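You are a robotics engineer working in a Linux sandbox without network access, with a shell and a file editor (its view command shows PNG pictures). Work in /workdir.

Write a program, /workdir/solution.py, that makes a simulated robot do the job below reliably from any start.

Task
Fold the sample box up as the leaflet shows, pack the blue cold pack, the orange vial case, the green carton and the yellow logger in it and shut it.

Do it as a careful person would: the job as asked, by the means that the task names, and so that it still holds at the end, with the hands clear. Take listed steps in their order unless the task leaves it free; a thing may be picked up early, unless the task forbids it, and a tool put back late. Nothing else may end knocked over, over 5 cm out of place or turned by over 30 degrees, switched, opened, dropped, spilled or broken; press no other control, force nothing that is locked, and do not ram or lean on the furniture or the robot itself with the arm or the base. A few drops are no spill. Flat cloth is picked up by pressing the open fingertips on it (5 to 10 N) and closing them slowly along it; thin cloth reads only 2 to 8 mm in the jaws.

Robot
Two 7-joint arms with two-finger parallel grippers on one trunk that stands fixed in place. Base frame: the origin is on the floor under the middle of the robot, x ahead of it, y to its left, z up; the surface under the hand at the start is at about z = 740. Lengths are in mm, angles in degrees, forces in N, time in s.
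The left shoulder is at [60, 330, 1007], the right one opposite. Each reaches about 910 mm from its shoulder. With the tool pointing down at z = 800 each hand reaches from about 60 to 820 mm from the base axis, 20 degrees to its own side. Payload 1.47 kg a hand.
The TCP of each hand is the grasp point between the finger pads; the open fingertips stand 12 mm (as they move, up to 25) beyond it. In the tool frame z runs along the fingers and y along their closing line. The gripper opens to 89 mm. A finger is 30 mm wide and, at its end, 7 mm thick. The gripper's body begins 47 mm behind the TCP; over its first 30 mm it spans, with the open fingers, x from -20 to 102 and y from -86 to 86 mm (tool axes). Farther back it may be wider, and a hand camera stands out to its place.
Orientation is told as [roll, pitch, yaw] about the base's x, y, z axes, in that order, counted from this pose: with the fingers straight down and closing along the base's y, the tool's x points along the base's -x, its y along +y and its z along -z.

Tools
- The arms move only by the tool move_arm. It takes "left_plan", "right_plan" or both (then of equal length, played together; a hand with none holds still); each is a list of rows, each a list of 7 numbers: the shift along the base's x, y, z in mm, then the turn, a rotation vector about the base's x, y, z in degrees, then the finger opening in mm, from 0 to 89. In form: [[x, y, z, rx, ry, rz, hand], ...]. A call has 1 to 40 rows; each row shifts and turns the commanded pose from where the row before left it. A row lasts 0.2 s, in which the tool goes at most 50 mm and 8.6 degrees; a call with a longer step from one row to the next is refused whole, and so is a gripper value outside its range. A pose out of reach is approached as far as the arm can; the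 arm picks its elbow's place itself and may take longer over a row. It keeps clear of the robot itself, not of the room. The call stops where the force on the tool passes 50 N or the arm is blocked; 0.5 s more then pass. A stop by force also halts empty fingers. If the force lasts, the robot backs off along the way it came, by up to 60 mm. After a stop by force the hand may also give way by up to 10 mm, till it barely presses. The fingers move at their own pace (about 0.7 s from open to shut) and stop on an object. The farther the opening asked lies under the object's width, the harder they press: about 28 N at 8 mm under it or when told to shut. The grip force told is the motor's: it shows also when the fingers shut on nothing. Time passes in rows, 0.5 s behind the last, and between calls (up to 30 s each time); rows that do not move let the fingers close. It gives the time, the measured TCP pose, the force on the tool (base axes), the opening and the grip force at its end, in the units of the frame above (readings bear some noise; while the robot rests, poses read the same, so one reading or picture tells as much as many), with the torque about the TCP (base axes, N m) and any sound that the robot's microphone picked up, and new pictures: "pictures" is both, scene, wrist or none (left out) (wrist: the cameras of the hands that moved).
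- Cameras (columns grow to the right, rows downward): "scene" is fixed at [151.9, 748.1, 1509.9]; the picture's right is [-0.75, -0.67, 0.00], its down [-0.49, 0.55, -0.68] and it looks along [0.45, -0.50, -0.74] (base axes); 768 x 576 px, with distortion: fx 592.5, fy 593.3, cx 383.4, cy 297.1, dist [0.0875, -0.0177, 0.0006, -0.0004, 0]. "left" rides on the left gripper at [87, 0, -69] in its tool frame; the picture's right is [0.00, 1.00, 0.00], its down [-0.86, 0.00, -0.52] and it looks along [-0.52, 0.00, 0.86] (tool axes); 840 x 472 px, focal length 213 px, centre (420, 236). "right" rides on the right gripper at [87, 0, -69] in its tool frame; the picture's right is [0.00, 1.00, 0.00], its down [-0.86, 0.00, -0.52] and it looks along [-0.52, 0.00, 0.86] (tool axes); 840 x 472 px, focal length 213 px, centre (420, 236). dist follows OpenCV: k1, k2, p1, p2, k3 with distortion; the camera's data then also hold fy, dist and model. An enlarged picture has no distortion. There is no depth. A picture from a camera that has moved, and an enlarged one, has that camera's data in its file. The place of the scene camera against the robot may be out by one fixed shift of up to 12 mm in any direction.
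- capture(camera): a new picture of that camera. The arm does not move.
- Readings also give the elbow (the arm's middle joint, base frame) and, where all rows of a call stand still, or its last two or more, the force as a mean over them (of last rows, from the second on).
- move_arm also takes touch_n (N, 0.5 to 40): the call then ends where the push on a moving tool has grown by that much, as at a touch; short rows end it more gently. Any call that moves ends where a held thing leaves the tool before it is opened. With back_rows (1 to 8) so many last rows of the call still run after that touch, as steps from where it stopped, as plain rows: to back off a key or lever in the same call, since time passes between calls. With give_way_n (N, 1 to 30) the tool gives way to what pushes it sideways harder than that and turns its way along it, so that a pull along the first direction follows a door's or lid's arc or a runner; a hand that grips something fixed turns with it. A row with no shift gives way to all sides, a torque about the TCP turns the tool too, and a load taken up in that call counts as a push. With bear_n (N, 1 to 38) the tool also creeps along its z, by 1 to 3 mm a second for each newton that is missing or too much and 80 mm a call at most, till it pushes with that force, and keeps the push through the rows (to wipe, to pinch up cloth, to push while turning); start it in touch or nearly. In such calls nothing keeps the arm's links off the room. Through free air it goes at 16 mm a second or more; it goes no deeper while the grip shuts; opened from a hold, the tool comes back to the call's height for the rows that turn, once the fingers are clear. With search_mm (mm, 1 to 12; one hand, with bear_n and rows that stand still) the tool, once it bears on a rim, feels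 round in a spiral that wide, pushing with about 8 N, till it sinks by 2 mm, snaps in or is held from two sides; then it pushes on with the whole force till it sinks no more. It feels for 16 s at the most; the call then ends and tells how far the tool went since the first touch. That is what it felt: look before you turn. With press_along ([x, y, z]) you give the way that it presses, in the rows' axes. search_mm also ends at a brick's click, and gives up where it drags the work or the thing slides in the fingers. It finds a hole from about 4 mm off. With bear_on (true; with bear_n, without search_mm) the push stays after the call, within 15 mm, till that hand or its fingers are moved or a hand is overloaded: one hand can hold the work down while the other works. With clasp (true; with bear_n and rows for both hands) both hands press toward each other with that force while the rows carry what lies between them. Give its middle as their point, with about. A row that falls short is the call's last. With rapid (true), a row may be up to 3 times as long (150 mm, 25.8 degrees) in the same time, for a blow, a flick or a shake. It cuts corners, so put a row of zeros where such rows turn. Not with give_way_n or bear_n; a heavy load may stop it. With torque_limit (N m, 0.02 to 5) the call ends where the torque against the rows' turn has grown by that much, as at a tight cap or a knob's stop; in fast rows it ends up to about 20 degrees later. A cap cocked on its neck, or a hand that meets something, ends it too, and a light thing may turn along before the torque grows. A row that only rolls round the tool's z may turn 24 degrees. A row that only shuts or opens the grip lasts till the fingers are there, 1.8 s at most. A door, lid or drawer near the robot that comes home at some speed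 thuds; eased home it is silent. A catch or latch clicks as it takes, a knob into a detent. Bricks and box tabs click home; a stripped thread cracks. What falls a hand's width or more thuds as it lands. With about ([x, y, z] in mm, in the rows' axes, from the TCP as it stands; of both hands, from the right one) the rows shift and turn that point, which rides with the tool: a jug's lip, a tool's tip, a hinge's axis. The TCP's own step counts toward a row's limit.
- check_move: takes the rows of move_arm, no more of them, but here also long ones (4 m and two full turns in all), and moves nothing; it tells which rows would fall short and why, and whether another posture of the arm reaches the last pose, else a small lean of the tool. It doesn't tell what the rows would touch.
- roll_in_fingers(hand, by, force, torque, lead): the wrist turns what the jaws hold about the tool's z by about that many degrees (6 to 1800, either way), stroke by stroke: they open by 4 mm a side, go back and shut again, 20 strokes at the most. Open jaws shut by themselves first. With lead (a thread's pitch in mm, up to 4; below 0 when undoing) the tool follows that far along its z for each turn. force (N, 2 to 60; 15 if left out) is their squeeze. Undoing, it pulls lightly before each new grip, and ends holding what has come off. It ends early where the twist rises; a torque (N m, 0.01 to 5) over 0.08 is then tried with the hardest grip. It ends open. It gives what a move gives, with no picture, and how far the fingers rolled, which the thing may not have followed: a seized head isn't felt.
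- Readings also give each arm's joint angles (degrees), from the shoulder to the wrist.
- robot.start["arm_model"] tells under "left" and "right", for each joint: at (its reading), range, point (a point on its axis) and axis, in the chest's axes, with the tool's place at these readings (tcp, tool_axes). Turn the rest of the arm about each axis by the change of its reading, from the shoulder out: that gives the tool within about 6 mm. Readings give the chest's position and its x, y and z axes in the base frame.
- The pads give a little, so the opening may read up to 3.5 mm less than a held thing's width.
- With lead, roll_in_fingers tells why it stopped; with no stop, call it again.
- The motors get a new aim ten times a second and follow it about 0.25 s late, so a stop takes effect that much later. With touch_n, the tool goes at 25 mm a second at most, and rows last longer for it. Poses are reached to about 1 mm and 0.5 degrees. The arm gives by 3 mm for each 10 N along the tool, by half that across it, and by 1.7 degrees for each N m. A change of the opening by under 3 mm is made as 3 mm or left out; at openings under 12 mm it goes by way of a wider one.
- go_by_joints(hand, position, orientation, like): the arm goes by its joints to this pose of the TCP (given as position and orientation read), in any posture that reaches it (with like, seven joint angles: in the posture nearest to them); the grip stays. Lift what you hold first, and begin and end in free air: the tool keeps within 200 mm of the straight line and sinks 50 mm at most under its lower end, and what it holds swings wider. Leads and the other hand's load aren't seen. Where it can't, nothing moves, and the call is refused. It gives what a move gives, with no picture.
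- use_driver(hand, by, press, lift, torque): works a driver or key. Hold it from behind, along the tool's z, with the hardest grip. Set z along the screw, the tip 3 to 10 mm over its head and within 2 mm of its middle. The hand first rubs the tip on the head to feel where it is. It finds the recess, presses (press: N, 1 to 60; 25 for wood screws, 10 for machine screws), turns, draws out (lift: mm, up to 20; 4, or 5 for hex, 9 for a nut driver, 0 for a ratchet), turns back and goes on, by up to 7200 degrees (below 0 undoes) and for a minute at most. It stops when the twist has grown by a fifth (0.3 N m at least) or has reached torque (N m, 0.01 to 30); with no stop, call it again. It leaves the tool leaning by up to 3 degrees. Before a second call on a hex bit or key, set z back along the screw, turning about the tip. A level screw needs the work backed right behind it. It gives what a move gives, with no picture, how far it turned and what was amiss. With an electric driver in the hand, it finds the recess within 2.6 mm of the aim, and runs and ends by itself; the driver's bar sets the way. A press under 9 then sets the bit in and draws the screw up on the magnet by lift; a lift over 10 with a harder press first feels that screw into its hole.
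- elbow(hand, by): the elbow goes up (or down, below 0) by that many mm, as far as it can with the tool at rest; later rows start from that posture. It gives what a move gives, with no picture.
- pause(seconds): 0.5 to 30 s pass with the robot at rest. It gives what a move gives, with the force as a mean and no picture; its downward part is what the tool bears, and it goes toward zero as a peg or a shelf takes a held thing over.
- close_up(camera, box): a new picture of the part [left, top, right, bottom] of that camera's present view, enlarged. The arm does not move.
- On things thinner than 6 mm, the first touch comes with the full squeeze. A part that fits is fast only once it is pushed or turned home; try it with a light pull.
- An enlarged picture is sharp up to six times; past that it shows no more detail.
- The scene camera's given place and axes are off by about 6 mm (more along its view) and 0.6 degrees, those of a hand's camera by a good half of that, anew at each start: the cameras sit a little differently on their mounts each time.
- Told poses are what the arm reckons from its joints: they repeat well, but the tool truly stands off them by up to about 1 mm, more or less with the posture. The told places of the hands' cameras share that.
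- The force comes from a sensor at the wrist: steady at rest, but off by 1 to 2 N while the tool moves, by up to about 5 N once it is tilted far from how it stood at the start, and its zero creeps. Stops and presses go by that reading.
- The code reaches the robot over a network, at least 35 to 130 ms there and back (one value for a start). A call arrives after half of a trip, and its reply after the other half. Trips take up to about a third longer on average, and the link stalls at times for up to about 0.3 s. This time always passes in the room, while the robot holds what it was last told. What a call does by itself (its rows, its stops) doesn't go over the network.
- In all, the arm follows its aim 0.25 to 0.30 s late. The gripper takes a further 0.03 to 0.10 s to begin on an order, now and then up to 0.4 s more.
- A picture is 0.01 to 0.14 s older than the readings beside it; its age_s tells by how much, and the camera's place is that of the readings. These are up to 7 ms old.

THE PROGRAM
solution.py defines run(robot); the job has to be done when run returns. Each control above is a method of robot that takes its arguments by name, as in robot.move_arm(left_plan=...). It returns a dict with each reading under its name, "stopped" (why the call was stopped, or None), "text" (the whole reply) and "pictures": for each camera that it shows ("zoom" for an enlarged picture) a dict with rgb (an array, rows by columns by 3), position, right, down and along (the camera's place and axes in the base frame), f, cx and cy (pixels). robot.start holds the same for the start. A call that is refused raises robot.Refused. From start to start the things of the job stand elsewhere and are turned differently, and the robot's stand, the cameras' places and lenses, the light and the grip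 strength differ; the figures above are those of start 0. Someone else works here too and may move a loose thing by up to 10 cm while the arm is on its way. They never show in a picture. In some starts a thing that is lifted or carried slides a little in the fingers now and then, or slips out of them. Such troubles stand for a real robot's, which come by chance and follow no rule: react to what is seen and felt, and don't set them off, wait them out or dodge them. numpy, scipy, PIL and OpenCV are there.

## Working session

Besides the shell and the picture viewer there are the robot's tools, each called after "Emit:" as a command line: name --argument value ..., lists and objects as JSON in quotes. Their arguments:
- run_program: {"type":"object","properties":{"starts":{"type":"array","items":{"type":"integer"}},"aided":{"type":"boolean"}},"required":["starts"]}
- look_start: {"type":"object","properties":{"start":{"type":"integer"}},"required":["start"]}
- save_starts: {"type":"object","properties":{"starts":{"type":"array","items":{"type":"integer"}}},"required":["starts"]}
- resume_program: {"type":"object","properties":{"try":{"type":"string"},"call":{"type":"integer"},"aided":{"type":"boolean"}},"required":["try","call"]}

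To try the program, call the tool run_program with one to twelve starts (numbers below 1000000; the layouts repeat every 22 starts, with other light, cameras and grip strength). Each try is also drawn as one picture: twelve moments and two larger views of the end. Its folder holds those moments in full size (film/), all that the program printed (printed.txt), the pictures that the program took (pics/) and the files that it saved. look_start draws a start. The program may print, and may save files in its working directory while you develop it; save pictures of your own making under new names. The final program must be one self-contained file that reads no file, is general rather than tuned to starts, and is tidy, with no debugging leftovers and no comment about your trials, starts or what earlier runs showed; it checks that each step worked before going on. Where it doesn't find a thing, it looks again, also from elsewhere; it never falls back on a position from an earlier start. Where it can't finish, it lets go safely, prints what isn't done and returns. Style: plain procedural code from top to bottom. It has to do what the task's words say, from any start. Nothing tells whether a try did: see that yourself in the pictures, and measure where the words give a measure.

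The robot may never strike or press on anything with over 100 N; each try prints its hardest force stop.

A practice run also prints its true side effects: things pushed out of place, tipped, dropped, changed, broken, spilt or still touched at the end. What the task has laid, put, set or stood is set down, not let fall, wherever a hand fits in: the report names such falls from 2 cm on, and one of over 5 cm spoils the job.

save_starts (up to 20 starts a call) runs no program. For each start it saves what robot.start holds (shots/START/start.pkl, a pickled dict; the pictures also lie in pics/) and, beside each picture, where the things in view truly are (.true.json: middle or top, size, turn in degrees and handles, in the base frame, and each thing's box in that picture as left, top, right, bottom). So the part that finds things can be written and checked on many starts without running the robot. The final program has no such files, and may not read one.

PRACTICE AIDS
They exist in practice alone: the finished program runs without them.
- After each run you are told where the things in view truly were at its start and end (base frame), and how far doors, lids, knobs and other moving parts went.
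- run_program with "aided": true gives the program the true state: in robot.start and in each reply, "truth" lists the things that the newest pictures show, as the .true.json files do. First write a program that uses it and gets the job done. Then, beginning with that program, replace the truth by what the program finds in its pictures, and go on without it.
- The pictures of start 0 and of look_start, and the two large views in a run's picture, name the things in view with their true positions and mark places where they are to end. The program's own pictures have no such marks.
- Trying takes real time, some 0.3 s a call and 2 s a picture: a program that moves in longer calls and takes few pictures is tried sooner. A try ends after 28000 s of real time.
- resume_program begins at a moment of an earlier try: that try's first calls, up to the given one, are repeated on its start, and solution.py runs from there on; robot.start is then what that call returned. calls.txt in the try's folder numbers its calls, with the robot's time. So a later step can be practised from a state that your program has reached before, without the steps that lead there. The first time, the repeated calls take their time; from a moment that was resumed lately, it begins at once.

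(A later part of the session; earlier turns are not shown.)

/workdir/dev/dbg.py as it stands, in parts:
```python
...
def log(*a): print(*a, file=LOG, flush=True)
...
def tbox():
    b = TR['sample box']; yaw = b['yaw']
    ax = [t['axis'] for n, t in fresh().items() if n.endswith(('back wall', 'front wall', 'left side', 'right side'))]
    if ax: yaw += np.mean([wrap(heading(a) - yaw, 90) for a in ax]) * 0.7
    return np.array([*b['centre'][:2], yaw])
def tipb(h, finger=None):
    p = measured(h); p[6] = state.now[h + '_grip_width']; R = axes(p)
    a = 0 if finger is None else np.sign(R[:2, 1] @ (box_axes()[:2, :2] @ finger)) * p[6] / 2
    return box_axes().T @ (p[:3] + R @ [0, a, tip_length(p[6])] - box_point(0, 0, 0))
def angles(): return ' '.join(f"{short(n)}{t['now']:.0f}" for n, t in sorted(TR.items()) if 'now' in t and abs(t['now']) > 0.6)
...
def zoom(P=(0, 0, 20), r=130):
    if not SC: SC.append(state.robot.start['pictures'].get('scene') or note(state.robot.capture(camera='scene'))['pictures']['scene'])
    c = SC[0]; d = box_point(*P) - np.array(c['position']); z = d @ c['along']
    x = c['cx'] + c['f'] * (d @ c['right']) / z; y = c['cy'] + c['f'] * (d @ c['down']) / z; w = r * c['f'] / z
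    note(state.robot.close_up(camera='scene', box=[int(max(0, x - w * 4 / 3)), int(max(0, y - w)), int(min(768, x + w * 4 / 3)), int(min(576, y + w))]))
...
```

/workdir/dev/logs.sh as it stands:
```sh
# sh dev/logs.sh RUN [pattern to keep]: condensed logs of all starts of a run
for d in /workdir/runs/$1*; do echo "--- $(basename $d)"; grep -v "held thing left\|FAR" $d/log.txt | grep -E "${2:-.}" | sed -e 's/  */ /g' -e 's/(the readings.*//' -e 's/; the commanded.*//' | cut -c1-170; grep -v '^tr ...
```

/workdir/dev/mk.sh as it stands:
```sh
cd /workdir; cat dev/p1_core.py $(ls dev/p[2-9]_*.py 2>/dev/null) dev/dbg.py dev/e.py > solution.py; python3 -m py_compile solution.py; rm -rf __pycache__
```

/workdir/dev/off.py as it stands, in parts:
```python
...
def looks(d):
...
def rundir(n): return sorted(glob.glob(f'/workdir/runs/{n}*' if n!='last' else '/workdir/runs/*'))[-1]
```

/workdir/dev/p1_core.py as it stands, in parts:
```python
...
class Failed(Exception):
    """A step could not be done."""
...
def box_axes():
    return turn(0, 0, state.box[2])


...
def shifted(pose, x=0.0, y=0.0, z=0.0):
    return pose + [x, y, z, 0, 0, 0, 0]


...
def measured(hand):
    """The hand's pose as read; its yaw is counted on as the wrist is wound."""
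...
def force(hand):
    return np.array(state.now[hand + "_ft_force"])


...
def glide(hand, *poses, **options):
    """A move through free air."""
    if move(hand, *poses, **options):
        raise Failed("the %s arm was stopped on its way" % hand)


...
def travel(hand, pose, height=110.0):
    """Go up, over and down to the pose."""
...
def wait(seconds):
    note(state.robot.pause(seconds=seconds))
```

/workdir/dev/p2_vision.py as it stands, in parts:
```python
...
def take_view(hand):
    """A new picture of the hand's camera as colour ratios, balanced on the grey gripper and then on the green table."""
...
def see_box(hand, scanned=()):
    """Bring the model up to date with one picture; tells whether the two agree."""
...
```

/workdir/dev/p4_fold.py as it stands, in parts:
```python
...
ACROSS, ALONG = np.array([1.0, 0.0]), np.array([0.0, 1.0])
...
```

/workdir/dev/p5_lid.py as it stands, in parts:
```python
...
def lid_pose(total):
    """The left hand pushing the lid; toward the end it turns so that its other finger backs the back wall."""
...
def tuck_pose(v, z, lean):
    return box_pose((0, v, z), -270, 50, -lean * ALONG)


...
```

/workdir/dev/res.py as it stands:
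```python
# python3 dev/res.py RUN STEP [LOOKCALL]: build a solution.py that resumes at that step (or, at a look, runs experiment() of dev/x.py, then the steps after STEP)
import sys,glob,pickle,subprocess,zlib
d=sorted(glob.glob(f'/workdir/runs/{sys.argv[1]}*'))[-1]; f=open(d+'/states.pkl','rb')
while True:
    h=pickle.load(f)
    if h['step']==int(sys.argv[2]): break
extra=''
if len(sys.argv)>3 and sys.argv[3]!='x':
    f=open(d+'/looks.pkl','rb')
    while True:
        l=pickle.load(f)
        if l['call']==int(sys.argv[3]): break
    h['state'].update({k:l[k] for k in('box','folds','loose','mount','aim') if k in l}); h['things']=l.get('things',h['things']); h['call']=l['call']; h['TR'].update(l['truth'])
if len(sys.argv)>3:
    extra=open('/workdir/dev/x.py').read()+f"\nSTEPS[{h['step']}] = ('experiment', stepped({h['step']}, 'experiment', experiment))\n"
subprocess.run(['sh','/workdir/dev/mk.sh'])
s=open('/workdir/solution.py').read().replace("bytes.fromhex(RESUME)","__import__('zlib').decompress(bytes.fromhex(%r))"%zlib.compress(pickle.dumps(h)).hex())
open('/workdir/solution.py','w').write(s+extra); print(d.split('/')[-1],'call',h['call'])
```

```bash
cd /workdir; for s in 46 55 59; do echo "--- $s"; sed -n '/== 7 /,$p' runs/063_start$s/log.txt | grep -v "sight\|well\|slid" | cut -c1-220; done; echo --- 60; cut -c1-200 runs/063_start60/log.txt
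```

```text
--- 46
#258 t532 == 7 box[521.9 105.3   0.3] b31 f90 inner89 NbE91 NfE90 NW100 NS91 lid2 flap59 FbE91 FfE90 FW96 FS90  top90
  look#268 r ok n95/132 a[0 0] err[-0.5 -0.1 -0.5] b30/31 FW100 flap56 NW101
  look#286 r BAD n115/210 a[0 0] err[-0.4  0.7 -0.3] b29/31 FW100 flap56 NW102
  look#304 r ok n102/138 a[4 0] err[ 0.   0.1 -0.5] b29/31 FW100 flap56 NW101
  look#322 r ok n128/172 a[0 0] err[-0.5  0.  -0.4] b29/31 FW100 flap56 NW101
#336 t645 == 8 box[521.5 106.    0.3] 
  look#338 r ok n416/462 a[0 0] err[ 0.2  0.3 -0.4] b32/31 FW99 flap55/59 NW102
  look#345 r ok n385/453 a[0 0] err[ 0.6  0.3 -0.2] b89/90 FW95/96 flap61/59 lid38/36 NW114/100
  look#347 r ok n266/339 a[0 0] err[ 0.6 -0.5 -0.5] b80/85 FW102/96 flap30/30 lid83/69 NW102/100
  look#358 r ok n300/360 a[0 0] err[ 0.2  0.1 -0.3] b89 FW100/96 flap60/89 lid85/91 NW100/97
#359 t720 == 9 box[560.2 104.1  15.5] b88 f90 inner89 NbE90 NfE90 NW97 NS90 lid91 flap89 FbE90 FfE90 FW96 FS90  top91
--- 55
#256 t538 == 7 box[521.6 106.1   0.5] b32 f90 inner90 NbE90 NfE90 NW100 NS90 lid1 flap59 FbE91 FfE90 FW97 FS89  top90
  look#266 r BAD n115/201 a[  0 350] err[ 1.7 -1.   0.1] b2/32 FW99 flap56 NW102
  look#284 r ok n73/108 a[  0 129] err[  0.5 -16.1   0.3] b20/32 FW99 flap56 NW102
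  look#302 r ok n97/127 a[111   0] err[ 0.5 -0.1 -0.1] b30/32 FW99 flap56 NW102
  look#320 r ok n107/165 a[0 0] err[0.6 1.7 0. ] b31/32 FW99 flap56 NW102
  ASKEW o off[-1.3 -9.1] yaw1.7
  take#332 o w40 g46 uv[ 41.7 -37.1] tipz7 yaw-179 lean[0. 0.] clear-1.5
  LOST o #337 in take w46.1 f0.1 tip[ 41.7 -35.8  11.4]
  look#339 r ok n262/289 a[0 0] err[ 0.8  0.1 -0.1] b33/32 FW179 flap65 NW102
  study#347 o [ 42. -35. 181.  14.   0.   0.] [0.9] err[ 0.1  0.8 -0.4  0. ] true uv[ 42. -36.] z3..25 tilt0
  take#347 o w40 g46 uv[ 64.5 -34.7] tipz7 yaw-179 lean[0. 0.] clear0.6
  look#366 r ok n78/105 a[  0 137] err[  0.6 -17.1   0.4] b19/32 FW99 flap56 NW98
  ASKEW g off[-4.7 11.3] yaw-3.7
  take#376 g w35 g48 uv[-46.7 -19.7] tipz7 yaw-184 lean[ 0. -0.] clear6.0
  LOST g #381 in take w47.9 f0.2 tip[-47.5 -20.3  15.2]
  look#383 r ok n259/288 a[0 0] err[0.3 0.5 0. ] b32/31 FW179 flap69 NW101
  study#391 g [-44. -31. 176.  14.   0.   0.] [2.6 0.8] err[-0.6  0.1  0.   0. ] true uv[-43. -31.] z3..25 tilt0
  take#391 g w35 g41 uv[-43.9 -30.6] tipz7 yaw-184 lean[0. 0.] clear3.5
  look#397 r BAD n95/205 a[609   0] err[-0.5 -1.2  0. ] b30/31 FW100 flap56 NW102
#405 t762 == 8 box[521.3  89.5  -4. ] 
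  look#407 r ok n398/431 a[0 0] err[0.2 1.4 0.1] b32/31 FW99 flap57/59 NW103
  look#414 r ok n415/466 a[0 0] err[ 1.2  1.6 -0. ] b91/90 FW95/97 flap61/59 lid34/35 NW115/100
  look#416 r ok n304/362 a[0 0] err[0.1 2.  0.1] b85/85 FW97/97 flap56/33 lid69/69 NW103/100
  look#427 r BAD n162/171 a[  0 710] err[ 18.2  24.7 -90. ] b93 FW99 flap56/69 lid48 NW102/97
  look#428 r BAD n69/74 a[   0 8451] err[-24.2 105.9 -90.6] b57 FW99 flap56/69 lid106 NW102/97
  look#430 r BAD n43/48 a[  123 18108] err[ 31.8 246.6  -2.5] b93/49 FW99 flap56/69 lid90/43 NW102/97
  look#432 r BAD n31/42 a[    0 17841] err[176.3 332.2  16.4] b90/49 FW99 flap56/69 lid90/43 NW102/97
  look#434 r BAD n0/0 a[    0 10368] err[191.1 428.   -6.6] b90/49 FW99 flap56/69 lid90/43 NW102/97
FAILED look_at_box:475 < approach:482 < hold_side_wall:1196 < swing_lid_shut:1244 < shut_lid:1269 the box does not look as it should by now
--- 59
#244 t526 == 7 box[523.7 108.1   0.9] b32 f90 inner88 NbE91 NfE90 NW100 NS91 lid1 flap59 FbE90 FfE90 FW96 FS90  top91
  look#254 r ok n82/131 a[0 0] err[-0.5 -0.4 -0.1] b30/32 FW99 flap56 NW102
  look#272 r BAD n81/139 a[0 0] err[-0.1 -1.   0.1] b31/32 FW99 flap56 NW102
  look#290 r BAD n116/221 a[509   0] err[-0.2  1.9 -0. ] b31/32 FW96 flap56 NW102
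  look#308 r BAD n104/214 a[0 0] err[1.  1.5 0. ] b30/32 FW99 flap56 NW101
#322 t642 == 8 box[523.5 107.6   0.6] 
  look#324 r ok n414/442 a[0 0] err[ 1.8  3.  -0.1] b33/32 FW98 flap55/59 NW101/100
  look#331 r ok n415/472 a[0 0] err[1.3 3.1 0.1] b91/90 FW95/96 flap61/59 lid33/34 NW114/100
  look#333 r ok n321/359 a[0 0] err[0.9 2.4 0.2] b80/84 FW91/96 flap55/36 lid76/68 NW104/100
  look#344 r BAD n3/4 a[   0 7139] err[-73.  182.5 -42.4] b87 FW99 flap56/55 lid62/52 NW102/96
  look#345 r BAD n29/57 a[   0 5978] err[-42.  103.5 -81.6] b68 FW99 flap53/55 lid91/52 NW102/96
  look#347 r BAD n121/187 a[  164 11128] err[-18.4 170.8 -20.5] b78/51 FW99 flap56/55 lid95/52 NW102/96
  look#349 r BAD n22/35 a[    0 13869] err[148.2 354.6   4.2] b90/51 FW99 flap56/55 lid90/52 NW102/96
  look#351 r BAD n27/54 a[    0 15025] err[138.6 347.1 -10.1] b90/51 FW99 flap56/55 lid74/52 NW102/96
FAILED look_at_box:475 < approach:482 < hold_side_wall:1196 < swing_lid_shut:1244 < shut_lid:1269 the box does not look as it should by now
--- 60
  sight#16 b None  true uv[ 209. -167.] z0..20 tilt0
  sight#16 b None  true uv[ 209. -167.] z0..20 tilt0
  sight#16 b None  true uv[ 209. -167.] z0..20 tilt0
FAILED find_thing:588 < survey:620 the blue cold pack was not found
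```

```bash
cd /workdir && sed -n '/== 4 /,$p' runs/063_start62/log.txt | grep -v "held thing" | cut -c1-220; grep -c "click" runs/063*/log.txt runs/053*/log.txt
```

```text
#106 t235 == 4 box[546.8 235.6   0.9] 
  look#108 r ok n178/217 a[0 0] err[ 1.1 -1.   0.2] FS88/88 NS90/89
    pry0 f #111 out110.3 z0.4 push6.1 up-4.7 ['-0']
    pry0 f #115 out62.1 z66.5 push0.0 up0.0 ['0']
  look#118 r ok n165/215 a[0 0] err[ 1.1 -0.4  0.4] FS87/88 f4/0 NS91/89
    pry1 f #121 out109.3 z0.4 push5.7 up-4.2 ['-0']
    pry1 f #125 out65.4 z65.6 push4.0 up-0.7 ['24']
#126 t270 pry f r tip[  -0.4 -141.    68.4] F[-0.1  0.4 -0.1] g89 f6 inner4 NbE91 NfE91 NS89 FbE91 FfE90 FS88  top13
#128 t276 push_up f r tip[ -0.7 -66.  100.3] F[ 0.5 -1.4  0.6] g31 f74 inner11 NbE91 NfE91 NS89 FbE91 FfE90 FS88  top25
  look#132 r ok n200/250 a[0 0] err[ 2.  -1.3 -0.2] FS88/88 f40/41 NS91/89  top21/14
#147 t312 roll_inner_wall f r tip[ -0.6 -78.   76.2] F[-0.1  0.5  0.3] g30 f90 inner109 NbE91 NfE90 NS90 FbE91 FfE90 FS89  top69
    FAR 156 right 745 ['press_tabs_home', 'travel', 'glide']
    FAR 161 right 757 ['look_at_tray', 'travel', 'glide']
  look#162 r ok n339/363 a[0 0] err[ 2.9 -0.1  0.3] 
#162 t336 == 5 box[550.9 237.9   1.4] 
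  look#168 r ok n306/381 a[0 0] err[ 3.3 -1.1  0.2] 
  look#170 r BAD n0/0 a[0 0] err[ 3.3 -5.1  0.2] 
  look#172 r ok n193/201 a[0 0] err[ 2.3 -0.8  0. ] 
#175 t355 hold  r tip[ -0.3 167.8   8.3] F[-4.2 -2.8 24. ] g0 f90 inner109 NbE91 NfE90 NS90 FbE90 FfE90 FS88  top70
  look#177 l ok n272/276 a[0 0] err[-0.4  0.3 -0.2] 
    pry0 NW #180 out39.1 z3.2 push2.9 up-9.6 ['-0']
    pry0 NW #184 out11.8 z24.5 push0.3 up-0.2 ['0']
  look#187 l ok n272/275 a[0 0] err[-0.8  0.7  0.1] NW2/0
    pry1 NW #190 out49.4 z0.4 push18.0 up-10.1 ['0']
    pry1 NW #191 out27.7 z24.9 push-0.2 up0.3 ['0']
  look#194 l ok n272/275 a[0 0] err[-1.3  0.7  0.1] NW2/0
    pry2 NW #197 out43.8 z0.7 push8.1 up-4.8 ['0']
    pry2 NW #201 out29.2 z23.3 push16.2 up-4.4 ['30']
#202 t397 pry NW l tip[-117.6  215.5   27.5] F[-0.  -0.3  0.3] g89 f90 inner105 NbE91 NfE90 NW10 NS90 FbE90 FfE90 FS88  top70
#204 t405 push_up NW l tip[-51.6 244.9  12.3] F[-0.4 -0.4  4.5] g30 f90 inner64 NbE91 NfE90 NW164 NS90 FbE90 FfE90 FS88  top70
  look#208 l ok n187/211 a[0 0] err[-1.1  1.9 -0.3] NW100/98
  look#210 l ok n223/267 a[0 0] err[ 0.6  1.3 -0.2] NW99/98
    pry0 FW #213 out42.7 z2.0 push7.8 up0.3 ['2']
    pry0 FW #217 out27.3 z30.9 push9.2 up-2.9 ['42']
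#218 t435 pry FW l tip[117.  213.5  27.6] F[ 0.1 -0.5  0. ] g89 f90 inner64 NbE90 NfE90 NW98 NS90 FbE90 FfE90 FW18 FS88  top70
#220 t442 push_up FW l tip[ 54.  243.9  11.6] F[ 0.7 -0.2  4.5] g30 f90 inner64 NbE90 NfE90 NW98 NS90 FbE90 FfE90 FW165 FS88  top70
  look#224 l ok n173/203 a[0 0] err[ 0.1  2.2 -0.2] FW101/99 NW100/98
  look#226 l ok n205/218 a[0 0] err[-1.   3.1 -0.3] FW177/99 NW101/98
    pry0 flap #229 out42.4 z0.7 push7.4 up-2.0 ['0']
    pry0 flap #232 out31.9 z28.4 push14.8 up-6.5 ['38']
#233 t471 pry flap l tip[  0.2 304.3  25.9] F[ 0.2 -0.4  0.2] g89 f90 inner64 NbE90 NfE90 NW98 NS90 flap15 FbE90 FfE90 FW99 FS88  top70
#235 t478 push_up flap l tip[  0.3 262.2  29.2] F[-0.5  3.2  3.4] g31 f90 inner64 NbE90 NfE90 NW98 NS90 flap108 FbE90 FfE90 FW99 FS88  top70
  look#239 l ok n209/219 a[0 0] err[-0.5  1.1 -0.1] FW175/99 flap59/61 NW101/98
#240 t488 == 6 box[523.5 113.1  -0.1] f52 inner64 NbE90 NfE90 NW98 NS90 flap61 FbE90 FfE90 FW99 FS88  top52
  look#242 r BAD n241/276 a[  0 629] err[1.3 2.3 0.2] FW99/99 flap70/61 NW101/98
  look#244 r ok n284/335 a[0 0] err[1.3 2.3 0.2] FW99/99 flap71/61 NW101/98
  look#248 l ok n288/372 a[0 0] err[ 1.1  0.2 -0. ] FW102/99 flap61/61 NW98
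  look#261 r BAD n166/199 a[   0 4704] err[3.4 0.5 0.5] b34 FW543 flap62/61 NW101
  look#263 r BAD n237/273 a[   0 4363] err[3.1 0.6 0.4] b34 FW181 flap61/61 NW101
  look#265 r BAD n300/322 a[   0 4179] err[3.1 0.3 0.4] b34 FW175 flap61/61 NW101
FAILED look_at_box:475 < look_at_tray:852 < raise_back_wall:1223 the box does not look as it should by now
runs/063_start46/log.txt:1
runs/063_start55/log.txt:1
runs/063_start58/log.txt:1
runs/063_start59/log.txt:1
runs/063_start60/log.txt:0
runs/063_start62/log.txt:0
runs/053_start25/log.txt:1
runs/053_start26/log.txt:1
runs/053_start28/log.txt:1
runs/053_start30/log.txt:0
runs/053_start32/log.txt:1
runs/053_start34/log.txt:1
```

```bash
cd /workdir && cat dev/mont.py dev/v.py; ls runs/063_start59/film runs/063_start60/pics | head -60; sed -n 333,346p runs/063_start59/calls.txt; diff <(sed -n '/^def swing_lid_shut/,/^def shut_lid/p' runs/053_start26/solution.py) <(sed -n '/^def swing_lid_shut/,/^def shut_lid/p' dev/p5_lid.py); diff <(sed -n '/^def move(/,/^def unfold_arm/p' runs/053_start26/solution.py | head -90) <(sed -n '/^def move(/,/^def unfold_arm/p' dev/p1_core.py| head -90)
```

```text
import sys,glob,cv2,numpy as np
d=sorted(glob.glob('/workdir/runs/*'))[-1] if sys.argv[1]=='last' else glob.glob(f'/workdir/runs/{sys.argv[1]}*')[0]
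pat=sys.argv[2] if len(sys.argv)>2 else 'zoom'
fs=sorted(glob.glob(f'{d}/pics/*{pat}*.png'))
if len(sys.argv)>3: fs=eval('fs['+sys.argv[3]+']') if ':' in sys.argv[3] else [fs[int(i)] for i in sys.argv[3].split(',')]
n=len(fs); cols=1 if n==1 else 2 if n<=4 else 3 if n<=9 else 4
w=min(700,1400//cols)
ims=[]
for f in fs:
    m=cv2.imread(f); m=cv2.resize(m,(w,int(w*m.shape[0]/m.shape[1])),interpolation=cv2.INTER_AREA); cv2.putText(m,f.split('/')[-1][:-4],(3,14),0,.5,(0,0,255),1); ims.append(m)
h=max(m.shape[0] for m in ims); ims=[np.pad(m,((0,h-m.shape[0]),(0,0),(0,0))) for m in ims]
while len(ims)%cols: ims.append(ims[0]*0)
cv2.imwrite('/workdir/tmp/a.png',np.vstack([np.hstack(ims[i:i+cols]) for i in range(0,len(ims),cols)]))
# python3 dev/v.py RUN call call ... : looks with item masks and the box model as it was before the look
exec(open('/workdir/dev/off.py').read())
import sys
L=looks(rundir(sys.argv[1])); out=[]
for c in sys.argv[2:]:
    v=load(L[int(c)]); im=draw(v,state.box,state.folds,1) if state.box is not None else cv2.imread(v.file)
    for it in THINGS:
        m=(it.colours[-1](v.red,v.blue)&v.tinted).astype(np.uint8)
        cv2.drawContours(im,cv2.findContours(m,cv2.RETR_EXTERNAL,cv2.CHAIN_APPROX_NONE)[0],-1,dict(b=(255,255,0),o=(255,0,255),g=(0,0,255),y=(255,0,0))[it.name[0]],1)
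    cv2.putText(im,c,(70,14),0,.5,(0,0,255),1); out.append(im[:400,60:780])
if len(out)%2 and len(out)>1: out.append(out[0]*0)
cv2.imwrite('/workdir/tmp/a.png',np.vstack([np.hstack(out[i:i+2]) for i in range(0,len(out),2)]))
runs/063_start59/film:
00_0s.png
01_30s.png
02_56s.png
03_97s.png
04_128s.png
05_166s.png
06_214s.png
07_267s.png
08_342s.png
09_480s.png
10_600s.png
11_735s.png

runs/063_start60/pics:
000_left.json
000_left.png
000_right.json
000_right.png
000_scene.json
000_scene.png
007_left.json
007_left.png
009_left.json
009_left.png
012_left.json
012_left.png
016_right.json
016_right.png
018_right.json
018_right.png
021_right.json
021_right.png
025_right.json
025_right.png
027_right.json
027_right.png
030_right.json
030_right.png
032_right.json
032_right.png
035_right.json
035_right.png
037_right.json
037_right.png
040_right.json
040_right.png
333 666.2 s capture
334 668.4 s move_arm
335 670.8 s move_arm
336 672.7 s move_arm
337 674.0 s move_arm
338 676.3 s move_arm
339 696.9 s pause
340 698.9 s move_arm
341 702.0 s move_arm
342 712.6 s pause
343 716.2 s move_arm
344 716.3 s capture
345 717.8 s capture
346 723.4 s move_arm
17c17
<     glide("left", *map(lid_pose, np.linspace(170, 181.5, 6)), still=2)
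---
>     glide("left", *map(lid_pose, np.linspace(170, 180.5, 6)), still=2)
68,90d67
< def move(hand, *poses, **k):
<     far = max([stretch(hand, p) for p in poses], default=0)
<     if far > 716: log(f'    FAR {NC[0]} {hand} {far:.0f}', [x.name for x in traceback.extract_stack()[-4:-1]])
<     r = _move(hand, *poses, **k)
<     f = sys._getframe(1)
<     if f.f_code.co_name == 'pry' and k.get('still') == 3:
<         L = f.f_locals; part = L['part']; t = tipb(hand, -part.inward); F = L['free'] - force(hand)
<         log(f"    pry{L['attempt']} {short(part.name)} #{NC[0]-1} out{(part.crease - t[:2]) @ part.inward:.1f} z{t[2]:.1f} push{F @ L['inward']:.1f} up{F[2]:.1f}", [f"{x['now']:.0f}" for n, x in fresh().items() if n == tname(part.name)])
<     if VERBOSE and (k.get('bear_on') or f.f_code.co_name == 'pry' and k.get('still') == 3):
<         h = hand if k.get('bear_on') else OTHER[hand]
<         log(f"      {f.f_code.co_name} holder tip{tipb(h)} F{box_axes().T @ force(h)} g{state.now[h + '_grip_width']:.0f}")
<     return r
< VERBOSE = False
< def short(n): return n.replace('sample box ', '').replace('left ', 'N').replace('right ', 'F').replace('near ', 'N').replace('far ', 'F').replace('back ', 'b').replace('front ', 'f').replace('lid ', '').replace(' wall', '').replace('side', 'S').replace('wing', 'W').replace('ear', 'E').replace('wall', '')
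< def tname(n): return 'sample box ' + n.replace('near ', 'left ').replace('far ', 'right ').replace('wing', 'lid wing').replace('flap', 'lid flap')
< def fresh(): return {t['name']: t for t in state.now.get('truth', []) or []}
< def tbox():
<     b = TR['sample box']; yaw = b['yaw']
<     ax = [t['axis'] for n, t in fresh().items() if n.endswith(('back wall', 'front wall', 'left side', 'right side'))]
<     if ax: yaw += np.mean([wrap(heading(a) - yaw, 90) for a in ax]) * 0.7
<     return np.array([*b['centre'][:2], yaw])
< def tipb(h, finger=None):
<     p = measured(h); p[6] = state.now[h + '_grip_width']; R = axes(p)
```

View /workdir/runs/063_start59/film.png

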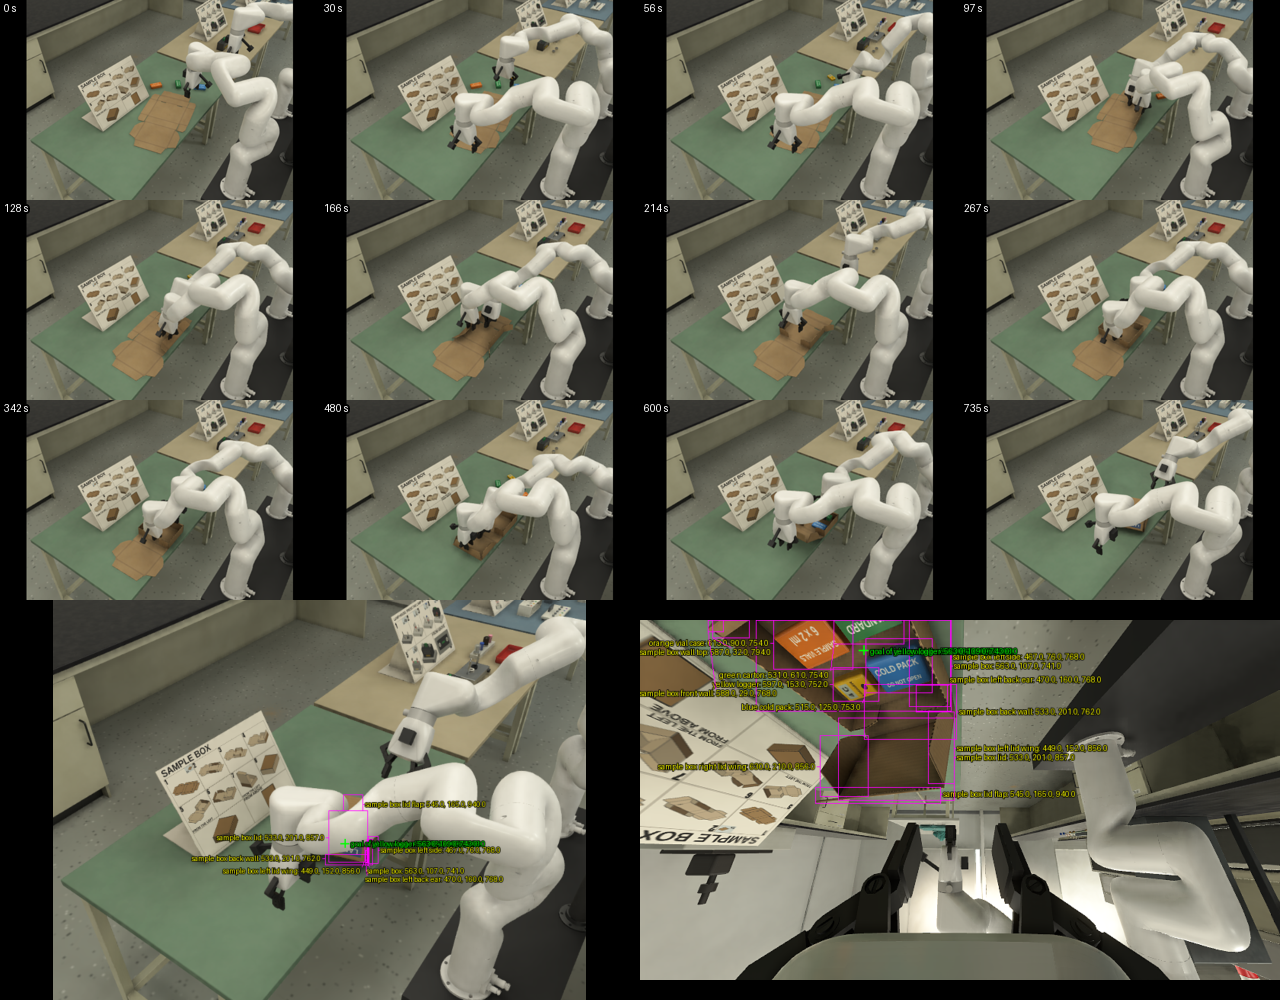

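```bash
cd /workdir && cat > dev/x.py <<'E'
def st(tag, z=False):
    if z: zoom((0, -20, 50), 130)
    else: take_view('right')
    b = tbox()
    log(tag, 'box', b, 'L', tipb('left', -ALONG), 'F', box_axes().T @ force('left'), 'R', tipb('right'), 'F', box_axes().T @ force('right'), angles())
def experiment():
    see_box("right")
    st('start', 1)
    travel("right", tuck_pose(-122, 72, 0), height=95); st('travel')
    glide("right", tuck_pose(-105, 67, 0), tuck_pose(-93, 61, 5), tuck_pose(-80, 60, 14), step=6, still=2); st('tuck')
    glide("left", *map(lid_pose, (162, 164, 166, 167)), still=2); st('167')
    glide("right", tuck_pose(-110, 70, 14), tuck_pose(-150, 100, 30)); st('away')
    for a in np.linspace(170, 180.5, 6):
        glide("left", lid_pose(a), still=2); st('%.0f' % a)
    wait(3); st('wait', 1)
    down = measured("left")
    glide("left", shifted(down, y=4, z=10), shifted(down, y=4, z=100), step=15); st('up', 1)
    raise Failed('end')
E
python3 dev/res.py 063_start59 9 333
```

```text
063_start59 call 333
```

Emit:
resume_program --try "063_start59" --call 333 --aided true

```text
start 59: the program ran to its end; ended at 694 s after 31 calls; force stops 0; side effects: none; picture: runs/064_start59/film.png
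truly, at the start (base frame, mm): sample box middle [618.0, 61.0, 741.0], turned 14.0 degrees; blue cold pack middle [573.0, -275.0, 750.0], turned -154.0 degrees; sample box inside top [618.0, 62.0, 743.0], turned 14.0 degrees; orange vial case middle [832.0, -109.0, 751.0], turned 53.0 degrees; green carton middle [712.0, -212.0, 751.0], turned -51.0 degrees; yellow logger middle [678.0, -340.0, 749.0], turned -115.0 degrees; sample box left back ear middle [468.0, 134.0, 741.0], turned to 0.0 degrees (shut 90.0, open 0.0); sample box left side middle [494.0, 30.0, 741.0], turned to 0.0 degrees (shut 90.0, open 0.0); sample box back wall middle [592.0, 166.0, 741.0], turned to -0.0 degrees (shut 90.0, open 0.0); sample box left lid wing middle [453.0, 241.0, 741.0], turned to 0.0 degrees (shut 90.0, open 0.0); sample box left front ear middle [520.0, -74.0, 741.0], turned to -0.0 degrees (shut 90.0, open 0.0); sample box lid middle [568.0, 266.0, 741.0], turned to 0.0 degrees (shut 90.0, open 0.0); sample box front wall middle [644.0, -44.0, 741.0], turned to -0.0 degrees (shut 90.0, open 0.0); sample box wall top middle [652.0, -73.0, 741.0], turned to -0.0 degrees (shut 90.0, open 0.0); sample box inner wall middle [659.0, -102.0, 741.0], turned to -0.0 degrees (shut 90.0, open 0.0); sample box right back ear middle [717.0, 196.0, 741.0], turned to 0.0 degrees (shut 90.0, open 0.0)
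truly, at the end (base frame, mm): sample box middle [561.0, 108.0, 741.0], turned 18.0 degrees; blue cold pack middle [513.0, 126.0, 753.0], turned -165.0 degrees; sample box inside top [561.0, 110.0, 743.0], turned 18.0 degrees; orange vial case middle [610.0, 89.0, 754.0], turned 17.0 degrees; green carton middle [528.0, 63.0, 754.0], turned 16.0 degrees; yellow logger middle [596.0, 154.0, 752.0], turned -73.0 degrees; sample box lid middle [559.0, 115.0, 794.0], turned to 92.7 degrees (shut 90.0, open 0.0); sample box back wall middle [536.0, 187.0, 768.0], turned to 87.7 degrees (shut 90.0, open 0.0); sample box wall top middle [585.0, 34.0, 794.0], turned to 91.0 degrees (shut 90.0, open 0.0); sample box left back ear middle [469.0, 161.0, 768.0], turned to 89.7 degrees (shut 90.0, open 0.0); sample box left front ear middle [516.0, 12.0, 768.0], turned to 89.6 degrees (shut 90.0, open 0.0); sample box left lid wing middle [470.0, 84.0, 774.0], turned to 97.4 degrees (shut 90.0, open 0.0); sample box right back ear middle [606.0, 205.0, 768.0], turned to 89.7 degrees (shut 90.0, open 0.0); sample box front wall middle [586.0, 30.0, 768.0], turned to 89.5 degrees (shut 90.0, open 0.0); sample box left side middle [464.0, 78.0, 768.0], turned to 90.0 degrees (shut 90.0, open 0.0); sample box lid flap middle [582.0, 41.0, 771.0], turned to 87.0 degrees (shut 90.0, open 0.0)
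truly, parts that move: sample box left back ear turns from 90 (shut) to 0 (open) degrees: 0 at the start, -67.3 to 158.1 on the way, 89.7 at the end; sample box left side turns from 90 (shut) to 0 (open) degrees: 0 at the start, 0 to 157.5 on the way, 90 at the end; sample box back wall turns from 90 (shut) to 0 (open) degrees: -0 at the start, -0.3 to 90.5 on the way, 87.7 at the end; sample box left lid wing turns from 90 (shut) to 0 (open) degrees: 0 at the start, -0.2 to 167.3 on the way, 97.4 at the end; sample box left front ear turns from 90 (shut) to 0 (open) degrees: -0 at the start, -67.3 to 159.5 on the way, 89.6 at the end; sample box lid turns from 90 (shut) to 0 (open) degrees: 0 at the start, -0.4 to 92.7 on the way, 92.7 at the end; sample box front wall turns from 90 (shut) to 0 (open) degrees: -0 at the start, -0 to 90.5 on the way, 89.5 at the end; sample box wall top turns from 90 (shut) to 0 (open) degrees: -0 at the start, -0 to 98.2 on the way, 91 at the end
Stopped: end. Not done: experiment.
```

```bash
cd /workdir && sh dev/logs.sh 064 | cut -c1-250; grep -v "held thing" runs/064*/log.txt | sed 's/  */ /g' | cut -c100-260; python3 dev/mont.py 064 zoom
```

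```text
--- 064_start59
 look#334 r ok n316/360 a[0 0] err[0.9 2.5 0.1] b81/84 FW92/96 flap59/36 lid75/68 NW104/100
 TEXT 336 4.66 times; it has an f, cx and cy of its own
start box [526. 105. 0.] L [ 0.9 6.8 90.6] F [-1.3 4.7 10. ] R [-102.5 -104.9 107. ] F [-1. -6.6 -2.2] b84 f90 inner88 NbE89 NfE90 NW100 NS90 lid68 flap36 FbE89 FfE90 FW9
travel box [555. 109. 15.8] L [ 0.5 5.6 86.7] F [1.5 2.3 3.6] R [ -1. -118.5 73.1] F [-2. -3.1 -0.9] b87 f90 inner88 NbE90 NfE90 NW100 NS90 lid69 flap65 FbE89 FfE90 FW96 
tuck box [562. 111. 18.1] L [ 1.6 7.4 87.8] F [2.4 3.9 5.3] R [ -0. -82.6 60.1] F [-3.5 -5.8 0. ] b86 f90 inner88 NbE90 NfE90 NW100 NS90 lid68 flap117 FbE89 FfE90 FW96 FS
167 box [563. 111. 18.1] L [ 2.8 1.8 84.3] F [-1.4 7.7 19.1] R [ 0.1 -82.6 60. ] F [-3. -6.2 -0.9] b90 f89 inner88 NbE90 NfE90 NW99 NS90 lid66 flap125 FbE89 FfE90 FW96 FS
away box [560. 109. 17.7] L [-3. -1.5 71.2] F [-0.2 1.3 1.8] R [ 1.4 -147.1 101.3] F [ 0.5 -0.7 -0.3] b90 f89 inner88 NbE90 NfE90 NW97 NS90 lid77 flap98 FbE90 FfE90 FW96 
170 box [561. 109. 17.7] L [-0.1 -1. 70.7] F [-0.8 1.2 1.5] R [ 1.5 -146.4 101.6] F [ 0.2 -0.5 -0.4] b90 f89 inner88 NbE90 NfE90 NW97 NS90 lid77 flap98 FbE90 FfE90 FW96 F
172 box [561. 109. 17.7] L [ 0.1 -1. 67.6] F [-0.6 1.3 1.4] R [ 1.4 -146.5 101.6] F [ 0.2 -0.5 -0.3] b90 f89 inner88 NbE90 NfE90 NW97 NS90 lid80 flap97 FbE90 FfE90 FW96 F
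174 box [561. 108. 17.7] L [ 0.1 -2.3 64.1] F [-0.2 1.1 1.5] R [ 1.4 -146.6 101.6] F [ 0.3 -0.4 -0.4] b90 f89 inner88 NbE90 NfE90 NW97 NS90 lid83 flap96 FbE90 FfE90 FW96 
176 box [561. 108. 17.7] L [ 0.3 -2.8 61.6] F [-0.7 0.9 1.5] R [ 1.4 -146.5 101.6] F [ 0.3 -0.4 -0.4] b90 f89 inner88 NbE90 NfE90 NW97 NS90 lid85 flap94 FbE90 FfE90 FW96 
178 box [561. 108. 17.7] L [-0.3 -4.4 58.2] F [-0.2 0.3 1.4] R [ 1.4 -146.5 101.6] F [ 0.2 -0.5 -0.4] b90 f89 inner88 NbE90 NfE90 NW97 NS90 lid88 flap92 FbE90 FfE90 FW96 
180 box [561. 108. 17.7] L [-0.5 -4. 54.6] F [-0.9 0.2 1.2] R [ 1.4 -146.5 101.6] F [ 0.2 -0.5 -0.5] b88 f89 inner88 NbE90 NfE90 NW97 NS90 lid92 flap88 FbE90 FfE90 FW96 F
 TEXT 358 4.66 times; it has an f, cx and cy of its own
wait box [561. 108. 17.7] L [-0.3 -4. 54.7] F [-0.7 0.2 0.9] R [ 1.4 -146.5 101.6] F [ 0.3 -0.6 -0.3] b88 f89 inner88 NbE90 NfE90 NW97 NS90 lid92 flap88 FbE90 FfE90 FW96 
 TEXT 360 4.66 times; it has an f, cx and cy of its own
up box [561. 108. 17.7] L [ -0.4 0.7 154.6] F [-0.3 0.2 -0.2] R [ 1.4 -146.5 101.6] F [ 0.2 -0.4 -0.3] b88 f90 inner88 NbE90 NfE90 NW97 NS90 lid93 flap87 FbE90 FfE90 FW96
FAILED experiment:1479 end
Stopped: end. Not done: experiment.


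.2] b84 f90 inner88 NbE89 NfE90 NW100 NS90 lid68 flap36 FbE89 FfE90 FW96 FS90 top91
] b87 f90 inner88 NbE90 NfE90 NW100 NS90 lid69 flap65 FbE89 FfE90 FW96 FS90 top91
86 f90 inner88 NbE90 NfE90 NW100 NS90 lid68 flap117 FbE89 FfE90 FW96 FS90 top91
b90 f89 inner88 NbE90 NfE90 NW99 NS90 lid66 flap125 FbE89 FfE90 FW96 FS90 top91
3] b90 f89 inner88 NbE90 NfE90 NW97 NS90 lid77 flap98 FbE90 FfE90 FW96 FS90 top91
] b90 f89 inner88 NbE90 NfE90 NW97 NS90 lid77 flap98 FbE90 FfE90 FW96 FS90 top91
] b90 f89 inner88 NbE90 NfE90 NW97 NS90 lid80 flap97 FbE90 FfE90 FW96 FS90 top91
4] b90 f89 inner88 NbE90 NfE90 NW97 NS90 lid83 flap96 FbE90 FfE90 FW96 FS90 top91
4] b90 f89 inner88 NbE90 NfE90 NW97 NS90 lid85 flap94 FbE90 FfE90 FW96 FS90 top91
4] b90 f89 inner88 NbE90 NfE90 NW97 NS90 lid88 flap92 FbE90 FfE90 FW96 FS90 top91
] b88 f89 inner88 NbE90 NfE90 NW97 NS90 lid92 flap88 FbE90 FfE90 FW96 FS90 top91

3] b88 f89 inner88 NbE90 NfE90 NW97 NS90 lid92 flap88 FbE90 FfE90 FW96 FS90 top91

.3] b88 f90 inner88 NbE90 NfE90 NW97 NS90 lid93 flap87 FbE90 FfE90 FW96 FS90 top91
```

View /workdir/tmp/a.png

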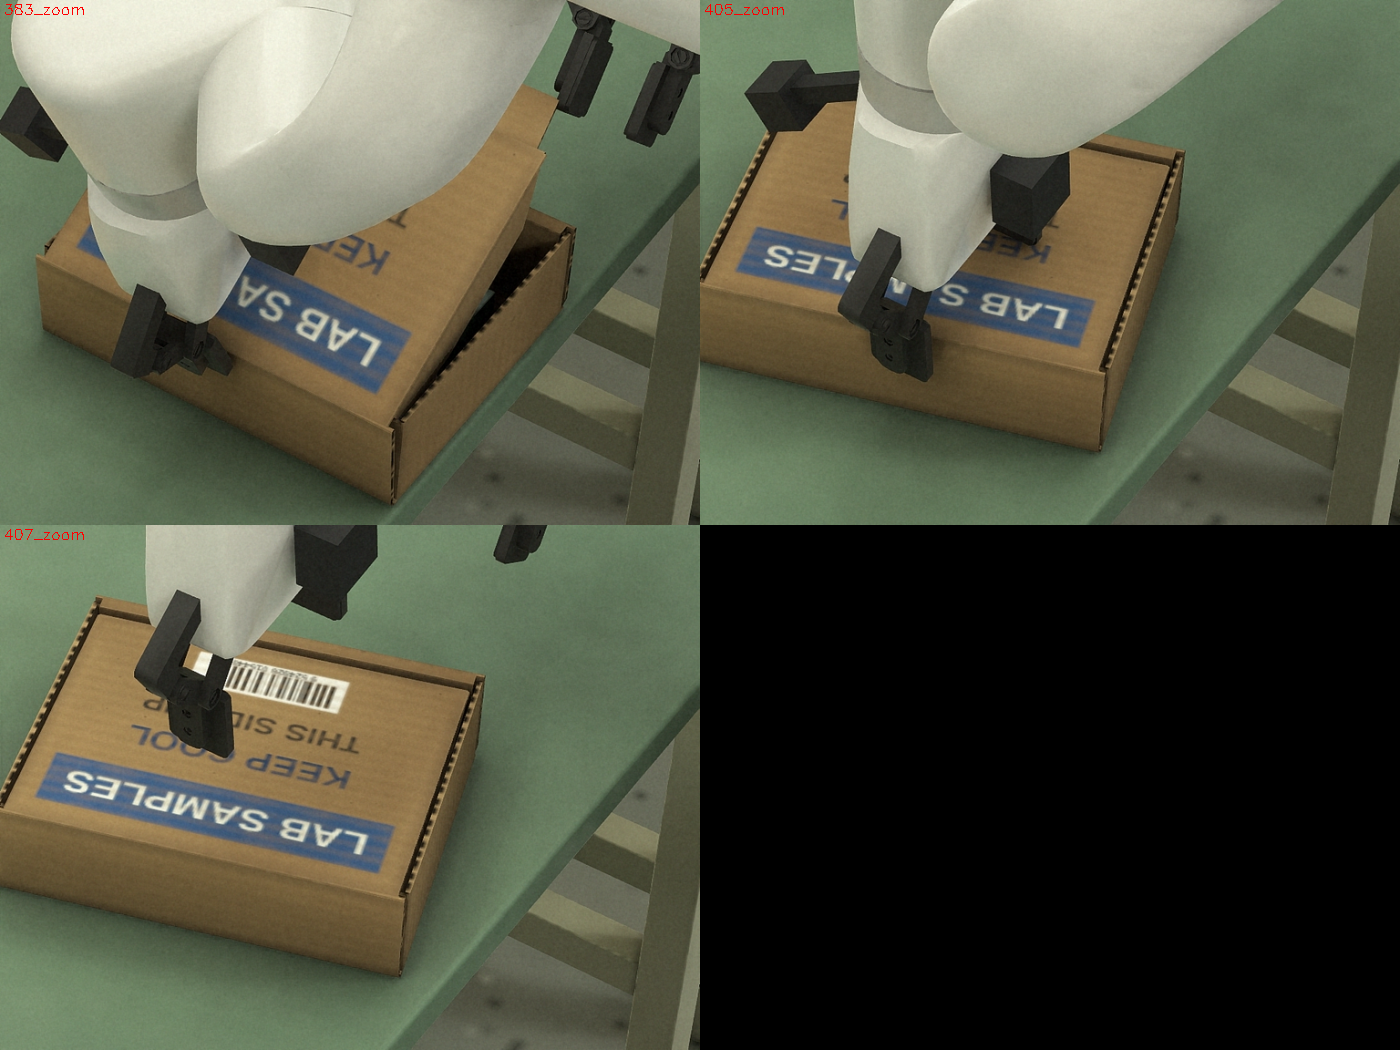

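```bash
cd /workdir && for d in runs/053* runs/063_start58; do echo $d $(sed -n '/== 8 /,$p' $d/log.txt | grep "look" | sed -n 3p | sed 's/.*err//'); done; python3 dev/v.py 063_start60 14 16 23 28 2>&1 | tail -3; python3 - <<'E'
exec(open('/workdir/dev/off.py').read())
L=looks(rundir('063_start60')); print(sorted(L))
E
cat dev/off.py
```

```text
runs/053_start25 [ 0. 0.2 -0.1] b89/90 FW94/95 flap62/61 lid38/35 NW114/100
runs/053_start26 [-0.6 0.2 0.1] b92/90 FW92/95 flap63/59 lid47/35 NW169/99
runs/053_start28 [-0.4 0.5 -0.2] b91/90 FW97/95 flap49/48 lid69/69 NW166/99
runs/053_start30
runs/053_start32 [0.3 0.2 0.5] b91/90 FW96/95 flap49/48 lid68/68 NW171/98
runs/053_start34 [ 0.9 -1. 0.2] b91/90 FW97/95 flap65/61 lid68/68 NW154/100
runs/063_start58 [ 1.3 -1.3 0. ] b94/90 FW102/95 flap68/48 lid65/68 NW181/99
    v=load(L[int(c)]); im=draw(v,state.box,state.folds,1) if state.box is not None else cv2.imread(v.file)
           ~^^^^^^^^
KeyError: 14
[4, 6, 8, 11, 13, 15, 18, 20, 22, 24, 26, 28, 30]
# offline harness: loads core+vision with a fake robot
import json,glob,time,cv2,numpy as np
np.set_printoptions(precision=1,suppress=True,linewidth=200)
exec(open('/workdir/dev/p1_core.py').read()+open('/workdir/dev/p2_vision.py').read())
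class Fake:
    def capture(self,camera):
        c=json.load(open(self.f.replace('.png','.json'))); c['rgb']=cv2.imread(self.f)[...,::-1]; return dict(pictures={camera:c})
state.robot=Fake()
def view_of(f):
    state.robot.f=f; v=take_view('left' if f.endswith('left.png') else 'right'); v.file=f; return v
def truth_of(s):
    T={}
    for f in glob.glob(f'/workdir/shots/{s}/pics/*.true.json'):
        for t in json.load(open(f))['things']: T[t['name']]=t
    return T
def draw(v,box,folds,z=1):
    im=cv2.resize(cv2.imread(v.file),None,fx=z,fy=z,interpolation=cv2.INTER_CUBIC); fr=panel_frames(box,folds)
    for n,(pts,edge,nor) in outline_matches(v,box,folds,3).items():
        for e in edge: cv2.circle(im,tuple(((e+.5)*z-.5).round().astype(int).tolist()),1,(255,0,0),-1)
    for n,p in PANELS.items():
        for a,b in zip(p.outline,np.roll(p.outline,1,0)):
            P=project(v,np.linspace(a,b,int(np.linalg.norm(b-a)/3)+2)@fr[n][0].T+fr[n][1])
            for q in ((P+.5)*z-.5).round():
                if 0<=q[0]<im.shape[1] and 0<=q[1]<im.shape[0]: im[int(q[1]),int(q[0])]=(0,0,255)
    return im
import pickle
def looks(d):
    out=[]; f=open(d+'/looks.pkl','rb')
    while True:
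        try: out.append(pickle.load(f))
        except EOFError: break
    files={h:sorted(glob.glob(f'{d}/pics/*_{h}.png'))[1:] for h in SIDE}
    for h in SIDE:
        mine=[l for l in out if l['hand']==h]
        for l,x in zip(mine,files[h][-len(mine):] if mine else []): l['file']=x
    return {l['call']:l for l in out}
def load(l):
    state.box,state.folds,state.loose,state.mount,state.top=l['box'],dict(l['folds']),l['loose'],dict(l['mount']),l['top']
    return view_of(l['file'])
def rundir(n): return sorted(glob.glob(f'/workdir/runs/{n}*' if n!='last' else '/workdir/runs/*'))[-1]
```

```bash
cd /workdir && python3 dev/v.py 063_start60 11 13 15 24
```

```text
(no output)
```

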